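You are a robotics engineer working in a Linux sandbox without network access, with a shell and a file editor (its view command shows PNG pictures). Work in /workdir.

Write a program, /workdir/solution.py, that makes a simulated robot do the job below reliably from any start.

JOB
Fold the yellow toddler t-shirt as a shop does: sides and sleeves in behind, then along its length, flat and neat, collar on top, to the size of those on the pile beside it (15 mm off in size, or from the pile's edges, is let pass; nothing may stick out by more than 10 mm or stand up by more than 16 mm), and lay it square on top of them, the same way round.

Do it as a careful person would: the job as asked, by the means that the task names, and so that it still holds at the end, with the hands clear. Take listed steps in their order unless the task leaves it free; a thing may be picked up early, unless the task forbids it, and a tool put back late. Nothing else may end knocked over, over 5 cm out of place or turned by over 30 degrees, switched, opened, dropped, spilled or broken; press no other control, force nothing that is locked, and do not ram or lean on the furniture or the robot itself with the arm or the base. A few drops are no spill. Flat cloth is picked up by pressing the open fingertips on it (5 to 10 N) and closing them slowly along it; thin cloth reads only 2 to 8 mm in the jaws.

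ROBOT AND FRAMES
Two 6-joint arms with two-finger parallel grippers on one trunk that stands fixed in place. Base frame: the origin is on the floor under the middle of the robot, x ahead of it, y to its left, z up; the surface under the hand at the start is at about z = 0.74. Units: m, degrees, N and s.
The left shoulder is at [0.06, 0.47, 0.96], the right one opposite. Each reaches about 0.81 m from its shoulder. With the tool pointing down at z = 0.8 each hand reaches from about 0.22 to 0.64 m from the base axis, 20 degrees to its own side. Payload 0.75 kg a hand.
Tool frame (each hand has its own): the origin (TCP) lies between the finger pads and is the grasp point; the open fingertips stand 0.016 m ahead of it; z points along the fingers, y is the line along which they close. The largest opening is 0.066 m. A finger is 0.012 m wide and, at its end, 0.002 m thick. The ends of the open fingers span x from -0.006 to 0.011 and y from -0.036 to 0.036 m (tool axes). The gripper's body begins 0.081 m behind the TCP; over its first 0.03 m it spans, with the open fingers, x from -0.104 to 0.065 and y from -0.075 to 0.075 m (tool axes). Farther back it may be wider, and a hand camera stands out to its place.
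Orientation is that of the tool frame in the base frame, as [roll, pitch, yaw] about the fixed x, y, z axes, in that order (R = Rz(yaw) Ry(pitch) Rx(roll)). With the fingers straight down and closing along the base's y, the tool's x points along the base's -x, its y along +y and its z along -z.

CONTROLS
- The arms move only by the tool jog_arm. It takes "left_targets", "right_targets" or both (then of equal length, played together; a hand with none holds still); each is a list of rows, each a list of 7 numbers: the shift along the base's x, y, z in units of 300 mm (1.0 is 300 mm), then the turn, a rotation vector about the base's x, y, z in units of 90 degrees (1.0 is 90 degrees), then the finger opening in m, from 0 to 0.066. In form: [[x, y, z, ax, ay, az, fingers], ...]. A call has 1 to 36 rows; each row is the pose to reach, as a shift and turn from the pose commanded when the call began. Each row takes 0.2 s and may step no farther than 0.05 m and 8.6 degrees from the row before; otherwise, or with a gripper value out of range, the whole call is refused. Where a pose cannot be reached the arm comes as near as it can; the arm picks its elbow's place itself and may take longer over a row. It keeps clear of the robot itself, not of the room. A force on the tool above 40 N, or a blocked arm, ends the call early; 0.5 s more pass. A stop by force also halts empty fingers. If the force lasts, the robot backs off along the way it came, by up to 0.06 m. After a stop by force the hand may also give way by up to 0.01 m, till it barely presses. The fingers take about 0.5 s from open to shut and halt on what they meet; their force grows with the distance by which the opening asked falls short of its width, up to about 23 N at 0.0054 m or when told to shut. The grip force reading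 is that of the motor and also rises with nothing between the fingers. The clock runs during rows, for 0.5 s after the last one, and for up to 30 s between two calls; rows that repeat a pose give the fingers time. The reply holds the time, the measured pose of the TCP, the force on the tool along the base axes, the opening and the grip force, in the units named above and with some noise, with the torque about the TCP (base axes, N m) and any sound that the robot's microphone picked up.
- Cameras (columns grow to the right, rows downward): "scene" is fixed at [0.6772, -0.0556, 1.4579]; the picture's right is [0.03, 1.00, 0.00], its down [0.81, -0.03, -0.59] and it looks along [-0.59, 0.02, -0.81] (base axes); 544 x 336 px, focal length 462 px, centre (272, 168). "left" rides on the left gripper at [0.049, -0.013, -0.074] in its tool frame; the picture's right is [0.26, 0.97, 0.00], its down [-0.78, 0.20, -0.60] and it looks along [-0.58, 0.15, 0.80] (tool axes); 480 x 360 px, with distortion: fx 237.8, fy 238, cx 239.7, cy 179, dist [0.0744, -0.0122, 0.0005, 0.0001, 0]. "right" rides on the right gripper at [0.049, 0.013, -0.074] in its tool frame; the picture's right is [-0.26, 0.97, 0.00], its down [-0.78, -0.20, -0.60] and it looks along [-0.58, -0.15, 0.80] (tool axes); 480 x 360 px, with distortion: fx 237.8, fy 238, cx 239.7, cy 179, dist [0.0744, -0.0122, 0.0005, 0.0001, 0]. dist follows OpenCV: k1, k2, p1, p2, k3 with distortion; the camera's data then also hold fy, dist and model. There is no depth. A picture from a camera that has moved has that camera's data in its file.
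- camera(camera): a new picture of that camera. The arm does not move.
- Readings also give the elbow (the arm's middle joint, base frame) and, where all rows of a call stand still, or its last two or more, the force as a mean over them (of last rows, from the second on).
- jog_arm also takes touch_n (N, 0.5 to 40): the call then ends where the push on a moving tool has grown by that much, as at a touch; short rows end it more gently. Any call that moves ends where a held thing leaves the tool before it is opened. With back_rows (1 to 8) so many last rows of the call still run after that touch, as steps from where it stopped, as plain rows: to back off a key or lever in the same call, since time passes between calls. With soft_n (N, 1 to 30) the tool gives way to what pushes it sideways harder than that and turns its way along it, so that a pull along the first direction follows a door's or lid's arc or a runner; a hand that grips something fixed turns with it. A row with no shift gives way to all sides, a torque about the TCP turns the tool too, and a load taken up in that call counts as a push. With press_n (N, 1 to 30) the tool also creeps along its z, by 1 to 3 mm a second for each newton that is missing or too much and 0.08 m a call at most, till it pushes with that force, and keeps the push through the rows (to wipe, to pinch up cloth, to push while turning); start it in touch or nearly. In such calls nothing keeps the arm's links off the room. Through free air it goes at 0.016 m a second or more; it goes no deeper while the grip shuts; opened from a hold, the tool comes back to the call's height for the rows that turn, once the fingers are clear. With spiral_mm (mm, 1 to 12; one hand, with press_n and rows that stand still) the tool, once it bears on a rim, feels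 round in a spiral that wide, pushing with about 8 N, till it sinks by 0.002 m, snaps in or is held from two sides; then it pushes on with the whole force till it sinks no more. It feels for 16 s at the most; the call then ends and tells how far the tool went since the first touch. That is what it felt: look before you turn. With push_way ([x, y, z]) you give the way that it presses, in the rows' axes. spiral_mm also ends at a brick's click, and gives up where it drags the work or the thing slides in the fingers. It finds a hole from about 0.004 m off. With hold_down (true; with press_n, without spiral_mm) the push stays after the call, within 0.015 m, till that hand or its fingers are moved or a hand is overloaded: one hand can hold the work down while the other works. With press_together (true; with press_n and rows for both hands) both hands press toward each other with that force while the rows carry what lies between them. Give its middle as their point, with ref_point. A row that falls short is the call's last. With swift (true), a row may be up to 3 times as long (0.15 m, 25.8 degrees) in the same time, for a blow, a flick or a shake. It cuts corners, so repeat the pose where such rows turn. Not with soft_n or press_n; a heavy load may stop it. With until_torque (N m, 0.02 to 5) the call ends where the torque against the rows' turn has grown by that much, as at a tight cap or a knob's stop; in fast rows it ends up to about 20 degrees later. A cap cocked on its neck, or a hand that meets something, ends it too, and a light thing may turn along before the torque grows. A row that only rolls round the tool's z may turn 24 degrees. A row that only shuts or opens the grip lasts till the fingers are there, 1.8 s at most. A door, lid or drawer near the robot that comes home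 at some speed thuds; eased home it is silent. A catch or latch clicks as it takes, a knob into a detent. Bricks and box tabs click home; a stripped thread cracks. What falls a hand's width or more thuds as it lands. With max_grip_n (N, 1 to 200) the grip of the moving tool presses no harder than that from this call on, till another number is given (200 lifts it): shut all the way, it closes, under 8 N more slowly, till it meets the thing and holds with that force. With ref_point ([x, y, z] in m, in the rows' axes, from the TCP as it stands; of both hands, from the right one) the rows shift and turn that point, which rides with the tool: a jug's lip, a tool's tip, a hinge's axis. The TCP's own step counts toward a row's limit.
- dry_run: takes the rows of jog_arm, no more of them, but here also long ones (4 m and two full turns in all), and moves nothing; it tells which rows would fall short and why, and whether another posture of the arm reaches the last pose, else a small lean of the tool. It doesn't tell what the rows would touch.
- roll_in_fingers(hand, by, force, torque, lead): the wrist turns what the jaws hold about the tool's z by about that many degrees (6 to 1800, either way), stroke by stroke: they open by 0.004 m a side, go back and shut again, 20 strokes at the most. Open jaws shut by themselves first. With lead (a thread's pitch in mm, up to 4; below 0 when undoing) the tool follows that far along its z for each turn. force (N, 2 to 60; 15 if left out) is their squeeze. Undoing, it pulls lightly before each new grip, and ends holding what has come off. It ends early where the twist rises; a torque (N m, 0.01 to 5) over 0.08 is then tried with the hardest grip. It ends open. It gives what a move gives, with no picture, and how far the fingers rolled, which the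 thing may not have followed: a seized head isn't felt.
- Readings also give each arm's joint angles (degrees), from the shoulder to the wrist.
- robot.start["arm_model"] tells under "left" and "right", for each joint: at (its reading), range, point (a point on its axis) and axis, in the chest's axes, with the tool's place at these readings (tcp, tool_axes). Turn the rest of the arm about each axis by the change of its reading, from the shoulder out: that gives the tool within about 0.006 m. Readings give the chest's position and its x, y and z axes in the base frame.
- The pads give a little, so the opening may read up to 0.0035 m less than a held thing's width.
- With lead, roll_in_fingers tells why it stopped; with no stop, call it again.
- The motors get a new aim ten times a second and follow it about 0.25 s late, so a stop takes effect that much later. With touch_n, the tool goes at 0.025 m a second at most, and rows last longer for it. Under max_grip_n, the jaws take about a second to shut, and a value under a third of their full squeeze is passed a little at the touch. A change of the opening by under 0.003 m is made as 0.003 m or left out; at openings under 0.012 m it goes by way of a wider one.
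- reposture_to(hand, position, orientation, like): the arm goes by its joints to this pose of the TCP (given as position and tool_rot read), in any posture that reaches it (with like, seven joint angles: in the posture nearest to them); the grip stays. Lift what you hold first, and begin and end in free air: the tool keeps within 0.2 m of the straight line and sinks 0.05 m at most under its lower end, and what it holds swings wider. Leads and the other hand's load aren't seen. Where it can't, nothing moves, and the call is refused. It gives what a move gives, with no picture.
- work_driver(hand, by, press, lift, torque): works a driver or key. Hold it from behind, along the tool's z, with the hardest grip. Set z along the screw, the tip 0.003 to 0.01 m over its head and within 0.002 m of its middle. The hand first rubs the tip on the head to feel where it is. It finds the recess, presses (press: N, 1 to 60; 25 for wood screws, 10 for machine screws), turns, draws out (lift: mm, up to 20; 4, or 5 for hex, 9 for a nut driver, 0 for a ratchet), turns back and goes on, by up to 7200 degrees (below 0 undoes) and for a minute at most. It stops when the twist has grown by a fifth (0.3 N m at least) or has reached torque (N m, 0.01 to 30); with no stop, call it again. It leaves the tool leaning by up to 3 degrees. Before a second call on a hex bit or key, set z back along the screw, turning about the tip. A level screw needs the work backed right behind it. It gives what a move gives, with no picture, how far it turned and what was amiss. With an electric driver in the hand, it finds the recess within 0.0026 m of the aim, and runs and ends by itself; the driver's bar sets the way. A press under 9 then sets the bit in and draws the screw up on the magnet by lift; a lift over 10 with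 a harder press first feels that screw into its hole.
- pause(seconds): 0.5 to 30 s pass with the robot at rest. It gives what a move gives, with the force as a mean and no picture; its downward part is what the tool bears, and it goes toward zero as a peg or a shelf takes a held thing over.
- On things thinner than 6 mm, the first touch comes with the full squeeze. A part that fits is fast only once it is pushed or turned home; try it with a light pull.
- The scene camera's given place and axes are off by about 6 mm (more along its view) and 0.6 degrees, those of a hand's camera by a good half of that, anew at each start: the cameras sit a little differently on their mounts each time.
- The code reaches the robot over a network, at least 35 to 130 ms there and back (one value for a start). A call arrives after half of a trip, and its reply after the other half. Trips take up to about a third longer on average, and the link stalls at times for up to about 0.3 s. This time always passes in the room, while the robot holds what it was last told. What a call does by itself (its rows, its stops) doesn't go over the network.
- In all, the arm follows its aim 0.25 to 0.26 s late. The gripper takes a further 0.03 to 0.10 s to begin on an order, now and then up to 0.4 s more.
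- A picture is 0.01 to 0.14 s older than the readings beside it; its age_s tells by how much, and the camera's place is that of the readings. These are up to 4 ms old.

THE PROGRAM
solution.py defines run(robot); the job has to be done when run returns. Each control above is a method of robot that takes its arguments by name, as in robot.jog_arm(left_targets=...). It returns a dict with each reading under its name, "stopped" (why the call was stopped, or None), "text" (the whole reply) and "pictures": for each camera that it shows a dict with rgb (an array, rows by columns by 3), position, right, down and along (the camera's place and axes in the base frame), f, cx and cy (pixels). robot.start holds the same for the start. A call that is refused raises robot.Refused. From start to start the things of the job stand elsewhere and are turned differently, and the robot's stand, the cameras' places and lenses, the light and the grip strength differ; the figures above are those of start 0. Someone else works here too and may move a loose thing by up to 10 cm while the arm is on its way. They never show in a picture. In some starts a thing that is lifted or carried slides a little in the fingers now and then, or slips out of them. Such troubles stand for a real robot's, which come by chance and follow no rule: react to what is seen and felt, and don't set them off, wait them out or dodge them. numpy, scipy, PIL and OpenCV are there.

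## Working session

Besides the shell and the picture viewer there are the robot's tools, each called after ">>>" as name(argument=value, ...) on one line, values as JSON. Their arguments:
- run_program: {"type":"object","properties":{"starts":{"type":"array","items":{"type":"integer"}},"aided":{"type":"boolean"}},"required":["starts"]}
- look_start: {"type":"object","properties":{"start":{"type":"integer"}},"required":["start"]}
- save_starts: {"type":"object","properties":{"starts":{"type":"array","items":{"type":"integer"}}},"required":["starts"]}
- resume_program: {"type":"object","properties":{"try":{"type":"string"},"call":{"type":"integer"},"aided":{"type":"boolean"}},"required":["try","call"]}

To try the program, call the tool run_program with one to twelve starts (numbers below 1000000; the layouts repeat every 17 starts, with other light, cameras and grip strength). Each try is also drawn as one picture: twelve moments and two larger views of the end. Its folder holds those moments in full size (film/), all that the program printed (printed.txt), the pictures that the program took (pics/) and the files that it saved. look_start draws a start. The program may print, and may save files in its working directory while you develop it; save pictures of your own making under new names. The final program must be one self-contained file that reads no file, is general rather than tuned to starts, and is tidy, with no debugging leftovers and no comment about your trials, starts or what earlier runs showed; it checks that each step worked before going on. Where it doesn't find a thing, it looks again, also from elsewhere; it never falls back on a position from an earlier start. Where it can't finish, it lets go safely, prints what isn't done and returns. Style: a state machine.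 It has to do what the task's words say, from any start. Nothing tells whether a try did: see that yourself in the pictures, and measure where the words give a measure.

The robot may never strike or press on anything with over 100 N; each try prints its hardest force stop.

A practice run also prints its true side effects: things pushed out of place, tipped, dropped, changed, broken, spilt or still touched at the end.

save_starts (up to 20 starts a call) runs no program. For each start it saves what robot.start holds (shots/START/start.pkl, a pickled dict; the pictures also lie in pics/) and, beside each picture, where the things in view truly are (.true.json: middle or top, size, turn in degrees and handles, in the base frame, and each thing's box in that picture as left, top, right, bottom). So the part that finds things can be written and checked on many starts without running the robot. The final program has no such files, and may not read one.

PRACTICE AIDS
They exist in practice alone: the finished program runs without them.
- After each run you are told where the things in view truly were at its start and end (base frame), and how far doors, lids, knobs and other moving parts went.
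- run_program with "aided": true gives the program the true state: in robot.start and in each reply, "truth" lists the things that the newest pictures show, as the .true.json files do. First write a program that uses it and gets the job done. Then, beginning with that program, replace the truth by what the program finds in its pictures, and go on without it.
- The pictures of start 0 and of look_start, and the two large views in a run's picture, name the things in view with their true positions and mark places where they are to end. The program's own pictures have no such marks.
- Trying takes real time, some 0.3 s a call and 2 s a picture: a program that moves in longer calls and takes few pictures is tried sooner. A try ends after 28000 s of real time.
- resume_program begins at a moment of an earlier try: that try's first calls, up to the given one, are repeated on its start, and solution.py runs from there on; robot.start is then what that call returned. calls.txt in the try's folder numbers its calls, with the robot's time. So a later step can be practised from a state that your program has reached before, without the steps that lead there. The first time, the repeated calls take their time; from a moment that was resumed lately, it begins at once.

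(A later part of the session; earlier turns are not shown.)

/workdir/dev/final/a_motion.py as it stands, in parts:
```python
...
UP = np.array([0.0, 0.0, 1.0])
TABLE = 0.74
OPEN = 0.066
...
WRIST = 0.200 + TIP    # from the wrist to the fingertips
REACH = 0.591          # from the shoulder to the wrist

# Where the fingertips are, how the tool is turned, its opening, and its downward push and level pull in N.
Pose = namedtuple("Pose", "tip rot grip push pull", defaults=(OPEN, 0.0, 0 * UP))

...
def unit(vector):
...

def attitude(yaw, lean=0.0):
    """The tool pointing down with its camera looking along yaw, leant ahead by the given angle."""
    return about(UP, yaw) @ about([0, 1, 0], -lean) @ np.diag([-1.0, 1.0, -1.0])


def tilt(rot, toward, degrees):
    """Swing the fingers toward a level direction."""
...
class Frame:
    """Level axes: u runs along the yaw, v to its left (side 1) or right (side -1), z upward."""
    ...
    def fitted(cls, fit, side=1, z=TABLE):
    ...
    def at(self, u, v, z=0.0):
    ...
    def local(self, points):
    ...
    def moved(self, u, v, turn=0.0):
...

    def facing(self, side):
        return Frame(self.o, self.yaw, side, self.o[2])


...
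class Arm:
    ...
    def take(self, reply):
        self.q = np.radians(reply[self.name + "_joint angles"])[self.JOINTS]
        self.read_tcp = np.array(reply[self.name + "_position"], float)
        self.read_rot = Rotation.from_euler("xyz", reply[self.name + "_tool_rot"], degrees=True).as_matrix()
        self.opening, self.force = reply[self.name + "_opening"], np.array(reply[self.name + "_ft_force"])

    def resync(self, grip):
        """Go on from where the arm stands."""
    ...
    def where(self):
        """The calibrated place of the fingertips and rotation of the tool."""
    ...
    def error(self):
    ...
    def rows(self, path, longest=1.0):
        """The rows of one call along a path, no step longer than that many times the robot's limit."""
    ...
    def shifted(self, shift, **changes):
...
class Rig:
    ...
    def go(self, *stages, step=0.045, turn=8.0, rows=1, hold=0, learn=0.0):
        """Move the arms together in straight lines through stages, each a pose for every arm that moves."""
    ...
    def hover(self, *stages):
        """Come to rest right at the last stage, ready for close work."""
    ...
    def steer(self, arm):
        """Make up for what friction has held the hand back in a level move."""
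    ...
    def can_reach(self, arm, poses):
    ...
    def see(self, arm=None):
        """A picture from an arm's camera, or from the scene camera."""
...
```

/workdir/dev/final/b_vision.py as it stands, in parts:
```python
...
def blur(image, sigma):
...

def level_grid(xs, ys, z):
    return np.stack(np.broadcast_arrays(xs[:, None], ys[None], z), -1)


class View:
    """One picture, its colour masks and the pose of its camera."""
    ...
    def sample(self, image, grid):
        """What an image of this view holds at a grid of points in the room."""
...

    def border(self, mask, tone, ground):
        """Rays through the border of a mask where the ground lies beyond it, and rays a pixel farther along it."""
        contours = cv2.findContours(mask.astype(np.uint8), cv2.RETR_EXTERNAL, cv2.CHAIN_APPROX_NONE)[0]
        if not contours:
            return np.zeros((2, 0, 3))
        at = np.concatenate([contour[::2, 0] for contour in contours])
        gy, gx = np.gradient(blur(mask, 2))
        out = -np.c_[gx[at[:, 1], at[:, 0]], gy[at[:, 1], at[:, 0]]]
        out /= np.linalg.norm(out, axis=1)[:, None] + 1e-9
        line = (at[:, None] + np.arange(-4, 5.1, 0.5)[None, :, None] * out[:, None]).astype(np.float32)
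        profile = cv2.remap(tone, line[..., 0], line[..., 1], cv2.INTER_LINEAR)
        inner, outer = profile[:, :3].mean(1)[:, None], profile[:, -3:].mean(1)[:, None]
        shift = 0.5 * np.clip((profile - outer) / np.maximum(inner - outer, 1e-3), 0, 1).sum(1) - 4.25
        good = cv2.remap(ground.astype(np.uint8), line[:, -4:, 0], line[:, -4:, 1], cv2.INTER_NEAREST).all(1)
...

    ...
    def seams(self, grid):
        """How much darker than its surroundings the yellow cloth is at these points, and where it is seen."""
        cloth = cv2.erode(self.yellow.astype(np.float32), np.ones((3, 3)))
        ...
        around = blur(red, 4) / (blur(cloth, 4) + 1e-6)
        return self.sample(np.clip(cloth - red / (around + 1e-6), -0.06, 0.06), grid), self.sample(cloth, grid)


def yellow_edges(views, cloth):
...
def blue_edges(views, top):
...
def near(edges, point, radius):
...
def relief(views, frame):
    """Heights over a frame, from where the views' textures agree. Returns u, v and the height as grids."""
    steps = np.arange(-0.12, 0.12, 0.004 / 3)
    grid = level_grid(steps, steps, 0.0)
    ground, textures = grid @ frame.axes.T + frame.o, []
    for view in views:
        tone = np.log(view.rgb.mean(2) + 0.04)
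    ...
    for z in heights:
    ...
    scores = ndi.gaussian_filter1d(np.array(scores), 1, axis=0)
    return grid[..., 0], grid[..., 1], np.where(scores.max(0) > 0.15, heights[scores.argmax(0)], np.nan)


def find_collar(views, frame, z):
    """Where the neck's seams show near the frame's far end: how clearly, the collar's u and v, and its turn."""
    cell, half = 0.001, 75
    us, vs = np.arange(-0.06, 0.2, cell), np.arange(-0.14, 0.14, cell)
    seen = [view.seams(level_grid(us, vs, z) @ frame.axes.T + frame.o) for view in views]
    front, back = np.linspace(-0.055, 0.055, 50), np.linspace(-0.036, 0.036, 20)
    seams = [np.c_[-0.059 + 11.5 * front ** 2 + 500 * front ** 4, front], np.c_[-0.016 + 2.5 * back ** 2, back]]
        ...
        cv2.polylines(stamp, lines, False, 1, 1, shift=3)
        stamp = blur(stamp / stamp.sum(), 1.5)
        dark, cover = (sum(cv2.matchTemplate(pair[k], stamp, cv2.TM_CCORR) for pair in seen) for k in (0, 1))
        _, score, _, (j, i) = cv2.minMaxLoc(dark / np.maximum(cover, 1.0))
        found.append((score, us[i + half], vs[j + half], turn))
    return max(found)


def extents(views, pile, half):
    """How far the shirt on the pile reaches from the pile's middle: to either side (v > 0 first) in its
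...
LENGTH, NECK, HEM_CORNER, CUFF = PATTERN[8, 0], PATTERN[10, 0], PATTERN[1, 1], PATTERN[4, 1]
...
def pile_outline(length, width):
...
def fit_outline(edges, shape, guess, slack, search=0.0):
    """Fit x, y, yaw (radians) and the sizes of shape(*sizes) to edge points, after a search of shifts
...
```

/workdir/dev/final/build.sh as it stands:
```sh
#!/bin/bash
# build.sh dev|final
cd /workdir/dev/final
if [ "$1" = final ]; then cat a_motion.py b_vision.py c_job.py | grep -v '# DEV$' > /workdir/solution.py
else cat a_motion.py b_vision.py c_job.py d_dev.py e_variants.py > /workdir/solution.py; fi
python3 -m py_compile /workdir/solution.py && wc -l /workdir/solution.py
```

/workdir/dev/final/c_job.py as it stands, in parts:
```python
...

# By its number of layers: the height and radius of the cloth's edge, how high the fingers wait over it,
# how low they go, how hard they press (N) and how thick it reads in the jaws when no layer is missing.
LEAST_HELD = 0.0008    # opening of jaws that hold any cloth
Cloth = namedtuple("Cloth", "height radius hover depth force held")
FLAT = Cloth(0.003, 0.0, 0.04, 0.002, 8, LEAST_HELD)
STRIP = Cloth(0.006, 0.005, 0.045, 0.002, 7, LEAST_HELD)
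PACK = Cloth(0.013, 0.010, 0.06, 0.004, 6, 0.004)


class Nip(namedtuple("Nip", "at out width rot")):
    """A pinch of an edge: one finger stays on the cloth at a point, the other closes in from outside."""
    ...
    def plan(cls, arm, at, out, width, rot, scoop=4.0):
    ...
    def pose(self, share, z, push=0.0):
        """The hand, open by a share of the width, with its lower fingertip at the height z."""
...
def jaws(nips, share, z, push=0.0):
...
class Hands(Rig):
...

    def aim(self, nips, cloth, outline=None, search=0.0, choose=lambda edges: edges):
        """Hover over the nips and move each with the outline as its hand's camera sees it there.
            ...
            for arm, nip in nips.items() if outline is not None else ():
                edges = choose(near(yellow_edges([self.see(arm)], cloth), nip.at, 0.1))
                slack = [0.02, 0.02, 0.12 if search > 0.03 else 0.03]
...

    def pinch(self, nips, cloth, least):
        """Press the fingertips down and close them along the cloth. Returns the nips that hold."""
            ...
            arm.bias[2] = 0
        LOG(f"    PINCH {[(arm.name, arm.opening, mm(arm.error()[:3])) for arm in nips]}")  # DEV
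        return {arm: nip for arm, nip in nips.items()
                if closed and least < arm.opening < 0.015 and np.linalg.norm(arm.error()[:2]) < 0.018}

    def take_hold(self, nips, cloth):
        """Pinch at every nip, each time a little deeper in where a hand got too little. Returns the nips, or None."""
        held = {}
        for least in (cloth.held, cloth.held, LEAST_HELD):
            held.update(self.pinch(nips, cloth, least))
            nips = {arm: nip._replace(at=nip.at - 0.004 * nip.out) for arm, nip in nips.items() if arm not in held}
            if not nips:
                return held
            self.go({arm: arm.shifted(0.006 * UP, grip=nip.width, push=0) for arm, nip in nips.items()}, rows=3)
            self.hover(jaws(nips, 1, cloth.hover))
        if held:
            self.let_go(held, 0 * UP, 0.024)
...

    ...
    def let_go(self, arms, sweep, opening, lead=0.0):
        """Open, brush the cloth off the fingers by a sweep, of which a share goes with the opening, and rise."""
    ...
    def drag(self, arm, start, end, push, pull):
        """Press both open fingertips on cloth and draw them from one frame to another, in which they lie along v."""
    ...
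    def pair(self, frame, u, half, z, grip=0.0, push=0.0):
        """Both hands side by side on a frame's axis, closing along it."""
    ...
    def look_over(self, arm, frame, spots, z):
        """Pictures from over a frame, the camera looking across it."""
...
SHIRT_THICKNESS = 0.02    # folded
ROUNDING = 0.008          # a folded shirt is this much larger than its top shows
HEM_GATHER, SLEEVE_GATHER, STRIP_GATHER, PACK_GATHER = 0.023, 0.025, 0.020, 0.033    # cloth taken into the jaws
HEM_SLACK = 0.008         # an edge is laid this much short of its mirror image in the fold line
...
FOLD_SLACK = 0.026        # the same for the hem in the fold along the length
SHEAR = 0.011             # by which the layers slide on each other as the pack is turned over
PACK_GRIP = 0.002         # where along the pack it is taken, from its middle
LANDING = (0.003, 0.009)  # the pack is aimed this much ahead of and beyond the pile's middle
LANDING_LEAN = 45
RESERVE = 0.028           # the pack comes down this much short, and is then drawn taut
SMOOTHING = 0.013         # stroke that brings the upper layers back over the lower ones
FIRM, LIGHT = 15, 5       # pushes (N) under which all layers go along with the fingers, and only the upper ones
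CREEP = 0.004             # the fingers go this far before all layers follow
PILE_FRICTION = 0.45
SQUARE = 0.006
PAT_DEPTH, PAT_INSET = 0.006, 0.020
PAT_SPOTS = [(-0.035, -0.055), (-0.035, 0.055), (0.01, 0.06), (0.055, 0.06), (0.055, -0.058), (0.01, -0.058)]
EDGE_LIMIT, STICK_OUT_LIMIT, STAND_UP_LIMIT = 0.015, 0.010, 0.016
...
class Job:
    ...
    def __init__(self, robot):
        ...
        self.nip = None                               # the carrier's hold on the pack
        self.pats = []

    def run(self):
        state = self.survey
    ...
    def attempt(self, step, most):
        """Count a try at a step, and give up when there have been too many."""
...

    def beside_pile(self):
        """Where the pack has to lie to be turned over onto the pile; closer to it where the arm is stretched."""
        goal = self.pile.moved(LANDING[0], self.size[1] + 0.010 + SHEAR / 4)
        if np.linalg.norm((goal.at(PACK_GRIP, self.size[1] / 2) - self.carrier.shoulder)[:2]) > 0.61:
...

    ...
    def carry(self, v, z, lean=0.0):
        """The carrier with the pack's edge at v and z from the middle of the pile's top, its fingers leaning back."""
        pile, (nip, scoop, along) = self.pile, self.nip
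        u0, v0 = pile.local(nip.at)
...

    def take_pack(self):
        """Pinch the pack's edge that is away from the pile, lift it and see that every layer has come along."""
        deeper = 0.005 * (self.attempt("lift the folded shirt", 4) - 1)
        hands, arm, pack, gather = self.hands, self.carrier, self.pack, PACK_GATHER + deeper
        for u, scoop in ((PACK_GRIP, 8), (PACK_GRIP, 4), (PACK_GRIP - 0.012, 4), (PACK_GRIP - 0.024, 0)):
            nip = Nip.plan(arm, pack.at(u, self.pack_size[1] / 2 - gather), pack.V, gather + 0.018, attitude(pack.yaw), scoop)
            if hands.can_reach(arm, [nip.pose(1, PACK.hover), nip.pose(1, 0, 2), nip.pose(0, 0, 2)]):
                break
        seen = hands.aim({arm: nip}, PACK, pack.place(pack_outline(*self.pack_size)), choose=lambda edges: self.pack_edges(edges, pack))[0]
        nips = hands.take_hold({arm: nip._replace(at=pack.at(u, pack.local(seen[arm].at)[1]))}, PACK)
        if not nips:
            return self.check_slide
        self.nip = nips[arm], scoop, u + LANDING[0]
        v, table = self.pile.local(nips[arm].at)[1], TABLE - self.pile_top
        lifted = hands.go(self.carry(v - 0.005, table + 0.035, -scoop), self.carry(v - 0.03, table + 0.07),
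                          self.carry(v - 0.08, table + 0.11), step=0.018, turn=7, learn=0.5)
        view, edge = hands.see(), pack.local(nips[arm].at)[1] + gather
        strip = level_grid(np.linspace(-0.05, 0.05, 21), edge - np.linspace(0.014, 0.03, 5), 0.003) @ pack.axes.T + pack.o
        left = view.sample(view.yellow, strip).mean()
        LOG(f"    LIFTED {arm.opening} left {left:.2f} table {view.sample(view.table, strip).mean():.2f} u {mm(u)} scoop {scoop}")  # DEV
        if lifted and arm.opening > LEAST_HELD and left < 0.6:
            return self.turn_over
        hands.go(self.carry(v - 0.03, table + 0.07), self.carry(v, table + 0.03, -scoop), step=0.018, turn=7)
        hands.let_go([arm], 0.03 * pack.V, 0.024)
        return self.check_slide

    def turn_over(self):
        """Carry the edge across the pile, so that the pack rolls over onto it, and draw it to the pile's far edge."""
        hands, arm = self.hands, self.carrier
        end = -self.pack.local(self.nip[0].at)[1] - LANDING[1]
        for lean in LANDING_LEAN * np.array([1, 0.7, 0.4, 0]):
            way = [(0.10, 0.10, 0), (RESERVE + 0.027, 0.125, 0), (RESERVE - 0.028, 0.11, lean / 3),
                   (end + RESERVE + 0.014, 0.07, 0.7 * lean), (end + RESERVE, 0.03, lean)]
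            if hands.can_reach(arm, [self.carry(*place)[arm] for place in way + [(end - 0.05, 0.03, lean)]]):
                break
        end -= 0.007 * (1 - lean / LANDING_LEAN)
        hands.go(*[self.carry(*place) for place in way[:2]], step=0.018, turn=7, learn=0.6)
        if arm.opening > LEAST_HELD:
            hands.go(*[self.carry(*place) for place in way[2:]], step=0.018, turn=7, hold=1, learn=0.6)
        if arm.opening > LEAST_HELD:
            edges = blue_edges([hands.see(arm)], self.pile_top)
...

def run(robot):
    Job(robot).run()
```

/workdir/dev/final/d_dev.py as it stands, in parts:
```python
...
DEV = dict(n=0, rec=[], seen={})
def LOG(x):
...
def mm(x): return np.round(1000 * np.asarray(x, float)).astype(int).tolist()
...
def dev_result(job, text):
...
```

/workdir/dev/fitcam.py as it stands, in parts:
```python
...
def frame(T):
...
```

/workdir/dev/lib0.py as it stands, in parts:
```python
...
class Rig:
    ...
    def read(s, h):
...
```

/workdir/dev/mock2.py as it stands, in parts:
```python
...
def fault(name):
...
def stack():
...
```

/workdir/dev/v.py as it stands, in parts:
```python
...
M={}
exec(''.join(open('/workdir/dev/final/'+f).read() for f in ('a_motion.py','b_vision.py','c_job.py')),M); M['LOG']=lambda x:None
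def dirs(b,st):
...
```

```bash
cd /workdir/dev/final; cp c_job.py /tmp/c_job_019.py; cp b_vision.py /tmp/b_019.py; python3 - <<'E'
def sub(path, pairs):
    s=open(path).read()
    for a,b in pairs:
        assert s.count(a)==1,(path,s.count(a),a[:60])
        s=s.replace(a,b)
    open(path,'w').write(s)

sub('a_motion.py',[
('''REACH = 0.591          # from the shoulder to the wrist
''','''REACH = 0.591          # from the shoulder to the wrist
STAND = 0.17           # x of the front of the robot's own stand
PAD_GIVE = 0.00008     # per N of grip
'''),
('''        self.opening, self.force = reply[self.name + "_opening"], np.array(reply[self.name + "_ft_force"])
''','''        self.opening, self.force = reply[self.name + "_opening"], np.array(reply[self.name + "_ft_force"])
        self.thickness = self.opening + PAD_GIVE * reply[self.name + "_finger_force"]
'''),
('''    def facing(self, side):''','''    def grid(self, us, vs, z):
        return level_grid(us, vs, z) @ self.axes.T + self.o

    def facing(self, side):'''),
('''def attitude(yaw''','''def level_grid(xs, ys, z):
    return np.stack(np.broadcast_arrays(xs[:, None], ys[None], z), -1)


def attitude(yaw'''),
])
sub('b_vision.py',[
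('''def level_grid(xs, ys, z):
    return np.stack(np.broadcast_arrays(xs[:, None], ys[None], z), -1)


''',''),
('''    def border(self, mask, tone, ground):''','''    def yellow_share(self, frame, us, vs):
        """How much of a patch of the table, given by its spans in a frame, shows yellow."""
        return self.sample(self.yellow, frame.grid(np.linspace(*us, 21), np.linspace(*vs, 5), 0.003)).mean()

    def border(self, mask, tone, ground):'''),
('''        """How much darker than its surroundings the yellow cloth is at these points, and where it is seen."""''',
 '''        """How much darker than its surroundings the yellow cloth is at these points."""'''),
('''-0.06, 0.06), grid), self.sample(cloth, grid)''','''-0.06, 0.06), grid)'''),
('''    grid = level_grid(steps, steps, 0.0)
    ground, textures = grid @ frame.axes.T + frame.o, []
''','''    ground, textures = frame.grid(steps, steps, 0.0), []
'''),
('''    return grid[..., 0], grid[..., 1], np.where(''','''    return *np.meshgrid(steps, steps, indexing="ij"), np.where('''),
('''    seen = [view.seams(level_grid(us, vs, z) @ frame.axes.T + frame.o) for view in views]
''','''    grid = frame.grid(us, vs, z)
    dark = sum(view.seams(grid) for view in views) / np.maximum(sum(view.sample(~view.hand, grid) for view in views), 1)
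'''),
('''        stamp = blur(stamp / stamp.sum(), 1.5)
        dark, cover = (sum(cv2.matchTemplate(pair[k], stamp, cv2.TM_CCORR) for pair in seen) for k in (0, 1))
        _, score, _, (j, i) = cv2.minMaxLoc(dark / np.maximum(cover, 1.0))
        found.append((score, us[i + half], vs[j + half], turn))
''','''        _, score, _, (j, i) = cv2.minMaxLoc(cv2.matchTemplate(dark, blur(stamp / stamp.sum(), 1.5), cv2.TM_CCORR))
        found.append((score, us[i + half], vs[j + half]))
'''),
('''how clearly, the collar's u and v, and its turn."""''','''how clearly, and the neck's u and v."""'''),
])
sub('c_job.py',[
('''# By its number of layers: the height and radius of the cloth's edge, how high the fingers wait over it,
# how low they go, how hard they press (N) and how thick it reads in the jaws when no layer is missing.
LEAST_HELD = 0.0008    # opening of jaws that hold any cloth
Cloth = namedtuple("Cloth", "height radius hover depth force held")
FLAT = Cloth(0.003, 0.0, 0.04, 0.002, 8, LEAST_HELD)
STRIP = Cloth(0.006, 0.005, 0.045, 0.002, 7, LEAST_HELD)
PACK = Cloth(0.013, 0.010, 0.06, 0.004, 6, 0.004)
''','''# By its number of layers: the height and radius of the cloth's edge, how high the fingers wait over it,
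# how low they go and how hard they press (N).
Cloth = namedtuple("Cloth", "height radius hover depth force")
FLAT = Cloth(0.003, 0.0, 0.04, 0.002, 8)
STRIP = Cloth(0.006, 0.005, 0.045, 0.002, 7)
PACK = Cloth(0.013, 0.010, 0.06, 0.004, 6)
LEAST_HELD = 0.0008    # opening of jaws that hold any cloth
PACK_HELD = 0.0049     # thickness in the jaws of a pack with no layer missing
'''),
('''    def aim(self, nips, cloth, outline=None, search=0.0, choose=lambda edges: edges):''','''    def aim(self, nips, cloth, outline=None, search=0.0):'''),
('''edges = choose(near(yellow_edges([self.see(arm)], cloth), nip.at, 0.1))''','''edges = near(yellow_edges([self.see(arm)], cloth), nip.at, 0.1)'''),
('''    def pinch(self, nips, cloth, least):''','''    def pinch(self, nips, cloth):'''),
('''[(arm.name, arm.opening, mm(arm.error()[:3])) for arm in nips]''','''[(arm.name, arm.opening, mm(arm.error()[:3]), round(arm.thickness, 4)) for arm in nips]'''),
('''if closed and least < arm.opening''','''if closed and LEAST_HELD < arm.opening'''),
('''    def take_hold(self, nips, cloth):
        """Pinch at every nip, each time a little deeper in where a hand got too little. Returns the nips, or None."""
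        held = {}
        for least in (cloth.held, cloth.held, LEAST_HELD):
            held.update(self.pinch(nips, cloth, least))
            nips = {arm: nip._replace(at=nip.at - 0.004 * nip.out) for arm, nip in nips.items() if arm not in held}
            if not nips:
                return held
            self.go({arm: arm.shifted(0.006 * UP, grip=nip.width, push=0) for arm, nip in nips.items()}, rows=3)
            self.hover(jaws(nips, 1, cloth.hover))
''','''    def unpinch(self, nips, cloth):
        """Open the way the fingers closed, so that the cloth stays where it is, and rise."""
        self.go(jaws(nips, 1, cloth.depth + 0.004), rows=5, hold=1)
        self.hover(jaws(nips, 1, cloth.hover))

    def take_hold(self, nips, cloth):
        """Pinch at every nip, each time a little deeper in where a hand got nothing. Returns the nips, or None."""
        held = {}
        for _ in range(3):
            held.update(self.pinch(nips, cloth))
            missed = {arm: nip for arm, nip in nips.items() if arm not in held}
            if not missed:
                return held
            self.unpinch(missed, cloth)
            nips = {arm: nip._replace(at=nip.at - 0.004 * nip.out) for arm, nip in missed.items()}
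'''),
('''0.023, 0.025, 0.020, 0.033''','''0.023, 0.025, 0.020, 0.035'''),
('''SHEAR = 0.011 ''','''SHEAR = 0.010 '''),
('''LANDING = (0.003, 0.009)''','''LANDING = (0.001, 0.010)'''),
('''PILE_FRICTION = 0.45
SQUARE = 0.006
PAT_DEPTH, PAT_INSET = 0.006, 0.020
''','''PILE_FRICTION = 0.45      # of cloth on cloth
SQUARE = 0.005            # a shirt that is farther than this from its place is drawn square
PAT_DEPTH = 0.006         # how low over the pile a pat is aimed
PAT_INSET = 0.022         # how far from the fold
REPAT = True  # DEV
'''),
('''        self.pats = []

    def run''','''        self.pats = []                                # spots (u, v) on the pile that are to be patted
        self.rumpled = False                          # drawn square since it was last patted

    def run'''),
('''    def beside_pile(self):
        """Where the pack has to lie to be turned over onto the pile; closer to it where the arm is stretched."""
        goal = self.pile.moved(''','''    def berth(self):
        """Where the shirt is to lie: on the pile, but clear of the robot's stand if the pile is close to that."""
        ahead = self.pile.axes[0, :2]
        short = STAND + 0.008 - self.pile.rear(self.size)
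        return self.pile.moved(*np.sign(ahead) * np.clip(short / abs(ahead).sum(), 0, 0.007))

    def beside_pile(self):
        """Where the pack has to lie to be turned over onto the pile; closer to it where the arm is stretched."""
        goal = self.berth().moved('''),
('''        pile, (nip, scoop, along) = self.pile, self.nip''','''        pile, (nip, scoop, along) = self.berth(), self.nip'''),
])
s=open('c_job.py').read()
a=s.index('    def take_pack(self):'); b=s.index('def run(robot):')
s=s[:a]+'''    def take_pack(self):
        """Pinch the pack's edge that is away from the pile, lift it and see that every layer has come along."""
        tries = self.attempt("lift the folded shirt", 5)
        hands, arm, pack, edge = self.hands, self.carrier, self.pack, self.pack_size[1] / 2
        gather, least = PACK_GATHER + 0.002 * (tries - 1), PACK_HELD if tries < 4 else 0.0
        for u, scoop in ((PACK_GRIP, 8), (PACK_GRIP, 4), (PACK_GRIP - 0.012, 4), (PACK_GRIP - 0.024, 0)):
            nip = Nip.plan(arm, pack.at(u, edge - gather), pack.V, gather + 0.018, attitude(pack.yaw), scoop)
            if hands.can_reach(arm, [nip.pose(1, PACK.hover), nip.pose(1, 0, 2), nip.pose(0, 0, 2)]):
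                break
        hands.aim({arm: nip}, PACK)
        view = hands.see(arm)
        inside, outside = (view.yellow_share(pack, (0.02, 0.06), (edge + sign * 0.009, edge + sign * 0.017)) for sign in (-1, 1))
        LOG(f"    HOVER inside {inside:.2f} outside {outside:.2f}")  # DEV
        if inside - outside < 0.3 and tries < 3:
            return self.check_slide
        if not hands.pinch({arm: nip}, PACK) or arm.thickness < least:
            hands.unpinch({arm: nip}, PACK)
            return self.check_slide

        self.nip = nip, scoop, u + LANDING[0]
        v, table = self.berth().local(nip.at)[1], TABLE - self.pile_top
        lifted = hands.go(self.carry(v - 0.005, table + 0.035, -scoop), self.carry(v - 0.03, table + 0.07),
                          self.carry(v - 0.08, table + 0.11), step=0.018, turn=7, learn=0.5)
        left = hands.see().yellow_share(pack, (-0.05, 0.05), (edge - 0.03, edge - 0.014))
        LOG(f"    LIFTED {arm.opening} {arm.thickness:.4f} left {left:.2f} u {mm(u)} scoop {scoop}")  # DEV
        if lifted and arm.opening > LEAST_HELD and arm.thickness > 0.9 * least and left < 0.2 + 0.15 * tries:
            return self.turn_over
        hands.go(self.carry(v - 0.03, table + 0.07), self.carry(v, table + 0.03, -scoop), step=0.018, turn=7)
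        hands.let_go([arm], 0.03 * pack.V, 0.024)
        return self.check_slide

    def turn_over(self):
        """Carry the edge across the pile, so that the pack rolls over onto it, and draw it to the pile's far edge."""
        hands, arm = self.hands, self.carrier
        end = -self.pack.local(self.nip[0].at)[1] - LANDING[1]
        for lean in LANDING_LEAN * np.array([1, 0.7, 0.4, 0]):
            way = [(0.10, 0.10, 0), (RESERVE + 0.027, 0.125, 0), (RESERVE - 0.028, 0.11, lean / 3),
                   (end + RESERVE + 0.014, 0.07, 0.7 * lean), (end + RESERVE, 0.03, lean)]
            if hands.can_reach(arm, [self.carry(*place)[arm] for place in way + [(end - 0.05, 0.03, lean)]]):
                break
        end -= 0.007 * (1 - lean / LANDING_LEAN)
        hands.go(*[self.carry(*place) for place in way[:2]], step=0.018, turn=7, learn=0.6)
        if arm.opening > LEAST_HELD:
            hands.go(*[self.carry(*place) for place in way[2:]], step=0.018, turn=7, hold=1, learn=0.6)
        if arm.opening > LEAST_HELD:
            hands.see(arm); dev_result(self, f"held lean {lean} end {mm(end)} o {arm.opening} {arm.thickness:.4f}")  # DEV
            hands.go(self.carry(end, 0.03, lean), step=0.008, rows=2, hold=1)
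            hands.steer(arm)
            hands.go(self.carry(end - 0.002, 0.02, lean), rows=2, hold=1)
        hands.let_go([arm], -0.05 * self.pile.V + 0.008 * UP, 0.02, lead=0.08)
        return self.inspect

    # ------------------------------------------------------------ neatening

    def follow_pile(self, views):
        """Place the pile by what shows of it under the shirt, whose own fold bears a blue print."""
        edges = near(blue_edges(views, self.pile_top), self.pile.o, 0.18)
        edges = edges[(edges[:, 2:] @ self.pile.U[:2] > -0.3) & (self.pile.local(edges)[:, 0] > -0.07)]
        fit, good = fit_outline(edges, lambda: pile_outline(*(self.size - ROUNDING)), self.pile.pose, [0.003, 0.004, 0.015])
        LOG(f"    FOLLOW {mm(self.pile.local(fit[:2]))} {math.degrees(fit[2]) - self.pile.yaw:.1f} {len(good)}/{len(edges)}")  # DEV
        if len(good) > max(30, 0.7 * len(edges)):
            self.pile = Frame.fitted(fit, self.pile.side, self.pile_top)

    def inspect(self):
        """Measure the shirt on the pile, and choose what to put right."""
        spots = [(0.025, -0.09), (-0.01, -0.04), (0.05, -0.01), (-0.01, 0.03), (0.04, 0.06)]
        views = self.hands.look_over(self.carrier, self.pile, spots, self.pile_top)
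        self.follow_pile(views)
        pile, half = self.pile, self.size / 2
        clarity, neck_u, neck_v = find_collar(views, pile, 0.013)
        sides, fold = extents(views, pile, half)
        collar, middles = neck_u + LENGTH - NECK - 0.003, (sides[0] - sides[1]) / 2
        size = np.array([collar + fold.mean(), sides.sum(0).mean()])
        if clarity < 0.011 or abs(neck_v - middles[1]) > 0.035 or abs(size - self.size).max() > 0.04:
            dev_result(self, f"nocollar {clarity:.3f} {mm([neck_u, neck_v])} {mm(size)}")  # DEV
            return self.seek_pack
        turn = ((middles[1] - middles[0]) / 0.1 + (fold[0] - fold[1]) / 0.14) / 2
        self.pack = pile.moved((collar - fold.mean()) / 2, middles.mean(), math.degrees(turn))

        u, v, heights = relief(views, pile)
        inside = (u > 0.012 - fold.min()) & (u < neck_u - 0.015) & (v < sides[0].min() - 0.01) & (-v < sides[1].min() - 0.01)
        bumps = np.where(inside, ndi.grey_opening(np.nan_to_num(heights), 11) - SHIRT_THICKNESS, 0)

        beyond = np.r_[sides.ravel() - half[1], fold - half[0], collar - half[0]]
        faults = {"the shirt's size is off": abs(size - self.size).max() > EDGE_LIMIT,
                  "the shirt is not square on the pile": abs(beyond).max() > EDGE_LIMIT,
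                  "a part of the shirt sticks out": abs(sides[:, 0] + sides[::-1, 0] - sides.sum(0)[1]).max() > 2 * STICK_OUT_LIMIT,
                  "the shirt is not flat": bumps.max() > STAND_UP_LIMIT}
        self.undone = [fault for fault, found in faults.items() if found]
        dev_result(self, f"seen neck {mm([neck_u, neck_v])} {clarity:.3f} sides {mm(sides)} fold {mm(fold)} shift {mm(pile.local(self.pack.o))} turn {math.degrees(turn):.1f} bump {mm(bumps.max())} rear {mm(self.pack.rear(size))} {self.undone}")  # DEV

        middle = np.clip(middles.mean(), -0.01, 0.01)
        self.pats = [(u, middle + v) for u, v in PAT_SPOTS]
        if not self.tries["pat"]:
            self.pats[:0] = [(PAT_INSET - np.interp(v, [-0.07, 0.07], fold[::-1]), middle + v) for v in (0.062, 0.021, -0.021, -0.062)]
            return self.pat
        off = abs(self.berth().local(self.pack.o)).max() + 0.05 * abs(turn) - 0.001 * self.tries["square"]
        if (off > SQUARE or self.pack.rear(size) < STAND + 0.009) and self.tries["square"] < 4:
            return self.square
        if self.rumpled and REPAT:
            return self.pat
        self.pats = []
        while bumps.max() > 0.012 and len(self.pats) < 3 and self.tries["pat"] < 4:
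            k = np.unravel_index(bumps.argmax(), bumps.shape)
            self.pats.append((u[k], v[k]))
            bumps[np.hypot(u - u[k], v - v[k]) < 0.035] = 0
        return self.pat if self.pats else None

    def pat(self):
        """Press the chosen spots down lightly, keeping off the pile's rounded edges, which would shoot it aside."""
        pile, inner = self.pile, self.size / 2 - [0.029, 0.026]

        def fingers(u, v, z, push):
            tip = pile.at(*np.clip([u, v], -inner, inner), z)
            rot = tilt(attitude(pile.yaw - 90 * pile.side), -pile.U, np.clip(260 * (0.31 - tip[0]), 0, 30))
            return {self.carrier: Pose(tip, rot, 0.0, push)}

        LOG(f"    PATS {mm(self.pats)}")  # DEV
        self.tries["pat"] += 1
        self.rumpled = False
        self.hands.hover(fingers(*self.pats[0], 0.065, 0))
        stroke = [(0.05, 0), (0.04, 0), (PAT_DEPTH, 2), (PAT_DEPTH, 2), (0.045, 0)]
        self.hands.go(*[fingers(*spot, *step) for spot in self.pats for step in stroke], step=0.047)
        return self.smooth_top if self.tries["pat"] == 1 else self.inspect

    def smooth_top(self):
        """Stroke the upper layers, which lagged as the pack was turned over, toward the edge that was held."""
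        self.hands.see(self.carrier); dev_result(self, "patted")  # DEV
        start = Frame(self.pile.at(0.02, 0.005), self.pile.yaw - 90 * self.pile.side, z=self.pile_top + 0.009)
        self.hands.drag(self.carrier, start, start.moved(SMOOTHING, 0), LIGHT, PILE_FRICTION * LIGHT * start.U)
        return self.inspect

    def square(self):
        """Press on the shirt's middle so firmly that all layers go along, and draw it square on the pile."""
        self.tries["square"] += 1
        self.rumpled = True
        pack, pile, berth = self.pack, self.pile, self.berth()
        u, v = berth.local(pack.o)
        heading = -pile.side * ((45 - math.degrees(math.atan2(v, u))) % 180 - 45)
        start = Frame(pile.at(np.clip(u - 0.012, -0.03, 0.01), np.clip(v, -0.02, 0.02)), pile.yaw + heading, z=self.pile_top + 0.009)
        tips = np.array([start.at(0, sign * OPEN / 2) for sign in (1, -1)])
        moves = np.array([berth.at(*pack.local(tip), 0.009) - tip for tip in tips])
        ways = moves / np.maximum(np.linalg.norm(moves, axis=1), 0.003)[:, None]
        left, right = tips + np.clip(moves, -0.03, 0.03) + CREEP * ways
        end = Frame((left + right) / 2, start.yaw - math.degrees(math.asin(unit(left - right) @ start.U)), z=start.o[2])
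        self.hands.drag(self.carrier, start, end, FIRM, PILE_FRICTION * FIRM * ways.mean(0))
        return self.inspect


'''+s[b:]
open('c_job.py','w').write(s)
sub('a_motion.py',[('''    def facing(self, side):''','''    def rear(self, size):
        """The least x of a rectangle about the origin."""
        return self.o[0] - abs(self.axes[0, :2]) @ size / 2

    def facing(self, side):''')])
E
cat /workdir/dev/mock2.py | head -120
```

```text
"""Ideal robot with a scripted, textured scene: python3 mock2.py START [faults...]"""
import sys, os, pickle, json, glob, math
import numpy as np, cv2
n = int(sys.argv[1]); faults = list(sys.argv[2:]); os.makedirs(f'/tmp/mock/start{n}', exist_ok=True); os.chdir(f'/tmp/mock/start{n}')
if os.path.exists('log.txt'): os.remove('log.txt')
S = {}; exec(open('/workdir/solution.py').read(), S)
M = {}; exec(open('/workdir/dev/lib1.py').read() + open('/workdir/dev/see2.py').read(), M); M['LOG'] = lambda x: None
Rot, rotv, Frame = M['Rot'], M['rotv'], S['Frame']
TEX = {k: cv2.imread(f'/workdir/dev/tex_{k}.png')[..., ::-1].astype(np.float32) for k in ('blue', 'yellow')}
noise = cv2.GaussianBlur(np.random.default_rng(0).normal(size=(294, 294)).astype(np.float32), (0, 0), 1.2)[..., None]
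def fault(name):
    if name in faults: faults.remove(name); print('FAULT', name); return True
def stack():
    f, out, job = sys._getframe(), [], None
    while f:
        out.append(f.f_code.co_name)
        if isinstance(f.f_locals.get('self'), S['Job']): job = f.f_locals['self']
        f = f.f_back
    return out, job
class Robot:
    class Refused(Exception): pass
    def __init__(s):
        d = pickle.load(open(f'/workdir/shots/{n % 17}/start.pkl', 'rb')); T = {}
        for f in glob.glob(f'/workdir/shots/{n % 17}/pics/*.true.json'):
            for t in json.load(open(f))['things']: T[t['name']] = t
        s.start = d; s.now = {k: v for k, v in d.items() if k != 'pictures'}
        s.arms = {h: M['Arm'](h, d) for h in ('left', 'right')}; s.t = 0; s.T = T
        s.cmd = {h: (a.read_p, a.read_R) for h, a in s.arms.items()}; s.q = {h: a.q for h, a in s.arms.items()}; s.cam = {}
        for h, a in s.arms.items():
            p = d['pictures'][h]; s.cam[h] = (a.read_R.T @ (p['position'] - a.read_p), a.read_R.T @ np.array([p['right'], p['down'], p['along']]).T)
        F = M['true_frame'](T['yellow toddler t-shirt']); s.F = Frame(F.o, F.yaw); s.folds = [(), ()]; s.pack = None; s.laid = s.lifted = False
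        B = PILES[n % 17]; s.P = Frame(B[:2], B[2])
        for c in d['pictures']: d['pictures'][c] = s.camera(c)['pictures'][c]
    def jog_arm(s, left_targets=None, right_targets=None, **kw):
        names, job = stack(); stop = None
        for h, rows in (('left', left_targets), ('right', right_targets)):
            if rows is None: continue
            assert 1 <= len(rows) <= 36; p0, R0 = s.cmd[h]; a = s.arms[h]; k = len(rows)
            for r in rows:
                p, R = p0 + 0.3 * np.array(r[:3]), rotv(np.array(r[3:6]) * math.pi / 2) @ R0
                assert np.linalg.norm(p - s.cmd[h][0]) <= 0.05 and np.linalg.norm(M['logm'](R @ s.cmd[h][1].T)) <= math.radians(8.6) and 0 <= r[6] <= 0.066
                s.cmd[h] = p, R; s.q[h], e = a.ik(p, R, s.q[h]); s.bad = getattr(s, 'bad', 0) + (e > 0.003)
                if e > 0.003 and s.bad < 4: print('unreachable', h, p.round(3), np.degrees(s.q[h]).round(), names[2:5])
            q = s.q[h] + a.SAG * a.fk(s.q[h])[3]; p, R = a.fk(q)[:2]; o = max(rows[-1][6], 0.002)
            if 'pinch' in names and 'go' not in names and fault('empty'): o = 0.0
            if 'swing' in names and fault('slip'): o = 0.0; stop = 'left'; s.slipped = True
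            if 'fold_length' in names and len(rows) > 9 and rows[-1][6] == 0 and 'pinch' not in names and fault('pull'): o = 0.0; s.slipped = True
            s.now.update({h + '_position': p.tolist(), h + '_tool_rot': Rot.from_matrix(R).as_euler('xyz', degrees=True).tolist(), h + '_opening': o, h + '_joint angles': np.insert(np.degrees(q), 2, 0).tolist()})
        if 'stage' in names and 'hover' not in names: s.F = Frame([0.282, 0], 0)
        if 'take_side' in names and fault('moved'): s.F = s.F.moved(0.05, 0.08, 10)
        if 'let_go' in names and rows_open(left_targets, right_targets):
            if getattr(s, 'slipped', 0): s.slipped = False
            elif 'fold_sleeve' in names and not fault('spring'): s.folds[left_targets is None] = (0.088, 0.09)
            elif 'fold_length' in names: s.pack = s.F.moved(0.21, 0)
            elif 'turn_over' in names: s.laid = not fault('lost')
            s.lifted = False
        if 'slide' in names and 'hover' not in names:
            if fault('pile'): s.P = s.P.moved(-0.03, -0.06, 5)
            s.pack = s.P.moved(0.003, 0.193)
        if 'take_pack' in names and 'take_hold' not in names and 'aim' not in names and 'let_go' not in names: s.lifted = not fault('thin')
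        s.t += 0.2 * k + 0.6
        return dict(s.now, clock=round(s.t, 1), stopped=stop, text='', pictures={})
    def dry_run(s, **kw): return dict(text='every row is in reach')
    def camera(s, camera):
        p = dict(s.start['pictures'][camera])
        if camera != 'scene':
            t, R = np.array(s.now[camera + '_position']), Rot.from_euler('xyz', s.now[camera + '_tool_rot'], degrees=True).as_matrix()
            c, Q = t + R @ s.cam[camera][0], R @ s.cam[camera][1]
            p.update(position=c, right=Q[:, 0], down=Q[:, 1], along=Q[:, 2])
        v = M['View'](p); im = np.full_like(p['rgb'], 220)
        dense = lambda P: np.concatenate([np.linspace(a, b, 10) for a, b in zip(P, np.roll(P, -1, 0))])
        def mask(F, poly, z):
            m = np.zeros(im.shape[:2], np.uint8); cv2.fillPoly(m, [(v.pixels(dense(np.array([F.at(u, w, z) for u, w in poly]))) * 8).astype(np.int32)], 1, shift=3); return m > 0
        def paint(name, poly, z):
            m = mask(s.P, poly, z)
            if not m.any(): return
            uv = s.P.local(v.hit(v.rays(np.argwhere(m)[:, ::-1]), 0.74 + z)); ij = np.clip((0.14 - uv) * 1050, 0, 292)
            import scipy.ndimage as ndi
            tex = TEX[name] * (1 + 0.12 * noise)
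            if name == 'blue': tex = np.array([70, 110, 160]) * (1 + 0.2 * noise)
            im[m] = np.clip(np.stack([ndi.map_coordinates(tex[..., k], ij.T, order=1) for k in range(3)], -1), 0, 255)
        if s.pack is None: im[mask(s.F, S['joined'](*(S['half_outline'](*f) for f in s.folds)), 0.003)] = (220, 175, 70)
        elif not s.laid and not s.lifted: im[mask(s.pack, S['pack_outline'](0.198, 0.176), 0.013)] = (220, 175, 70)
        paint('blue', S['pile_outline'](0.188, 0.169), 0.036)
        if s.laid: paint('yellow', S['pack_outline'](0.198, 0.18), 0.056)
        p['rgb'] = im
        return dict(pictures={camera: p})
def rows_open(l, r): rows = l or r; return len(rows) <= 3
PILES = {}
for d in glob.glob('/workdir/runs/01[2-6]_start*/log.txt'):
    import re
    m = re.findall(r'blue \[([-\d.]+), ([-\d.]+), [\d.]+\] ([-\d.]+)', open(d).read())
    if m: PILES[int(d.split('start')[1].split('/')[0]) % 17] = (float(m[0][0]), float(m[0][1]), float(m[0][2]) + 90)
for k in range(17): PILES.setdefault(k, (0.42, -0.42, 5))
if 'piles' in faults: print(PILES)
r = Robot(); S['run'](r); print('done, sim time', round(r.t, 1), 'unused', faults)
```

```bash
cd /workdir/dev/final; python3 - <<'E'
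s=open('c_job.py').read()
a='''                  "the shirt is not square on the pile": abs(beyond).max() > EDGE_LIMIT,
                  "a part of the shirt sticks out": abs(sides[:, 0] + sides[::-1, 0] - sides.sum(0)[1]).max() > 2 * STICK_OUT_LIMIT,
'''
b='''                  "the shirt is not square on the pile": beyond.min() < -EDGE_LIMIT,
                  "the shirt sticks out over the pile": beyond.max() > STICK_OUT_LIMIT,
'''
assert a in s; open('c_job.py','w').write(s.replace(a,b))
s=open('../mock2.py').read()
s=s.replace("o = max(rows[-1][6], 0.002)","o = max(rows[-1][6], 0.006 if 'take_pack' in names or 'turn_over' in names else 0.002)\n            if 'take_pack' in names and 'pinch' in names and 'go' not in names and fault('half'): o = 0.003")
s=s.replace("'take_hold' not in names and 'aim' not in names","'pinch' not in names and 'unpinch' not in names and 'aim' not in names")
open('../mock2.py','w').write(s)
E
cat > e_variants.py <<'E'
Exp = Job
VARIANTS = [dict(PAT_DEPTH=(0.006, 0.003)[k % 2], FOLD_SLACK=(0.026, 0.023)[k // 2 % 2]) for k in range(12)]
E
./build.sh dev; cd ..; (python3 mock2.py 8 empty half thin; grep -E '^==|HOVER|LIFTED|RESULT|FOLLOW' /tmp/mock/start8/log.txt | tr '\n' ';' | cut -c1-3000) & (python3 mock2.py 11; grep -E 'HOVER|LIFTED|RESULT|FOLLOW|IK' /tmp/mock/start11/log.txt | cut -c1-200); wait
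```

```text
1449 /workdir/solution.py
The shirt lies folded on the pile.
done, sim time 221.0 unused []
    HOVER inside 1.00 outside 0.00
    LIFTED 0.006 0.0060 left 0.00 u 2 scoop 8
    RESULT held lean 45.0 end -63 o 0.006 0.0060
    FOLLOW [0, 0] 0.0 0/0
    RESULT seen neck [86, 11] 0.038 sides [[88, 89], [93, 93]] fold [95, 86] shift [4, -2] turn 1.9 bump 0 rear 358 []
    RESULT patted
    FOLLOW [0, 0] 0.0 0/0
    RESULT seen neck [86, 11] 0.038 sides [[88, 89], [93, 92]] fold [95, 86] shift [4, -2] turn 2.0 bump 0 rear 358 []
    FOLLOW [0, 0] 0.0 0/0
    RESULT seen neck [86, 11] 0.038 sides [[88, 89], [93, 93]] fold [95, 86] shift [4, -2] turn 1.9 bump 0 rear 358 []
    FOLLOW [0, 0] 0.0 0/0
    RESULT seen neck [86, 11] 0.037 sides [[88, 89], [93, 93]] fold [95, 86] shift [4, -2] turn 2.0 bump 0 rear 358 []
FAULT empty
FAULT half
FAULT thin
The shirt lies folded on the pile.
done, sim time 304.0 unused []
== survey;== measure_pile;== stage;== locate;== stage;== fold_hem;== fold_sleeve;== check_side;== fold_hem;== fold_sleeve;== check_side;== fold_length;== check_pack;== seek_pile;== slide;== check_slide;== take_pack;    HOVER inside 1.00 outside 0.00;== check_slide;== take_pack;    HOVER inside 1.00 outside 0.00;    LIFTED 0.006 0.0060 left 1.00 u 2 scoop 8;== check_slide;== take_pack;    HOVER inside 1.00 outside 0.00;    LIFTED 0.006 0.0060 left 0.00 u 2 scoop 8;== turn_over;    RESULT held lean 45.0 end -59 o 0.006 0.0060;== inspect;    FOLLOW [0, 0] 0.0 0/0;    RESULT seen neck [87, 11] 0.038 sides [[89, 89], [93, 93]] fold [95, 86] shift [4, -2] turn 2.0 bump 0 rear 174 [];== pat;== smooth_top;    RESULT patted;== inspect;    FOLLOW [0, 0] 0.0 0/0;    RESULT seen neck [87, 11] 0.037 sides [[89, 89], [93, 92]] fold [95, 86] shift [4, -2] turn 1.8 bump 0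 rear 174 [];== square;== inspect;    FOLLOW [0, 0] 0.0 0/0;    RESULT seen neck [87, 11] 0.038 sides [[89, 89], [93, 93]] fold [95, 86] shift [4, -2] turn 1.8 bump 0 rear 174 [];== square;== inspect;    FOLLOW [0, 0] 0.0 0/0;    RESULT seen neck [87, 11] 0.038 sides [[89, 89], [93, 93]] fold [95, 86] shift [4, -2] turn 1.8 bump 0 rear 174 [];== square;== inspect;    FOLLOW [0, 0] 0.0 0/0;    RESULT seen neck [87, 11] 0.038 sides [[89, 89], [93, 93]] fold [95, 86] shift [4, -2] turn 1.8 bump 0 rear 174 [];== square;== inspect;    FOLLOW [0, 0] 0.0 0/0;    RESULT seen neck [87, 11] 0.038 sides [[89, 89], [93, 93]] fold [95, 86] shift [4, -2] turn 1.8 bump 0 rear 174 [];== pat;== inspect;    FOLLOW [0, 0] 0.0 0/0;    RESULT seen neck [87, 11] 0.038 sides [[89, 89], [93, 93]] fold [95, 86] shift [4, -2] turn 1.8 bump 0 rear 174 [];
```

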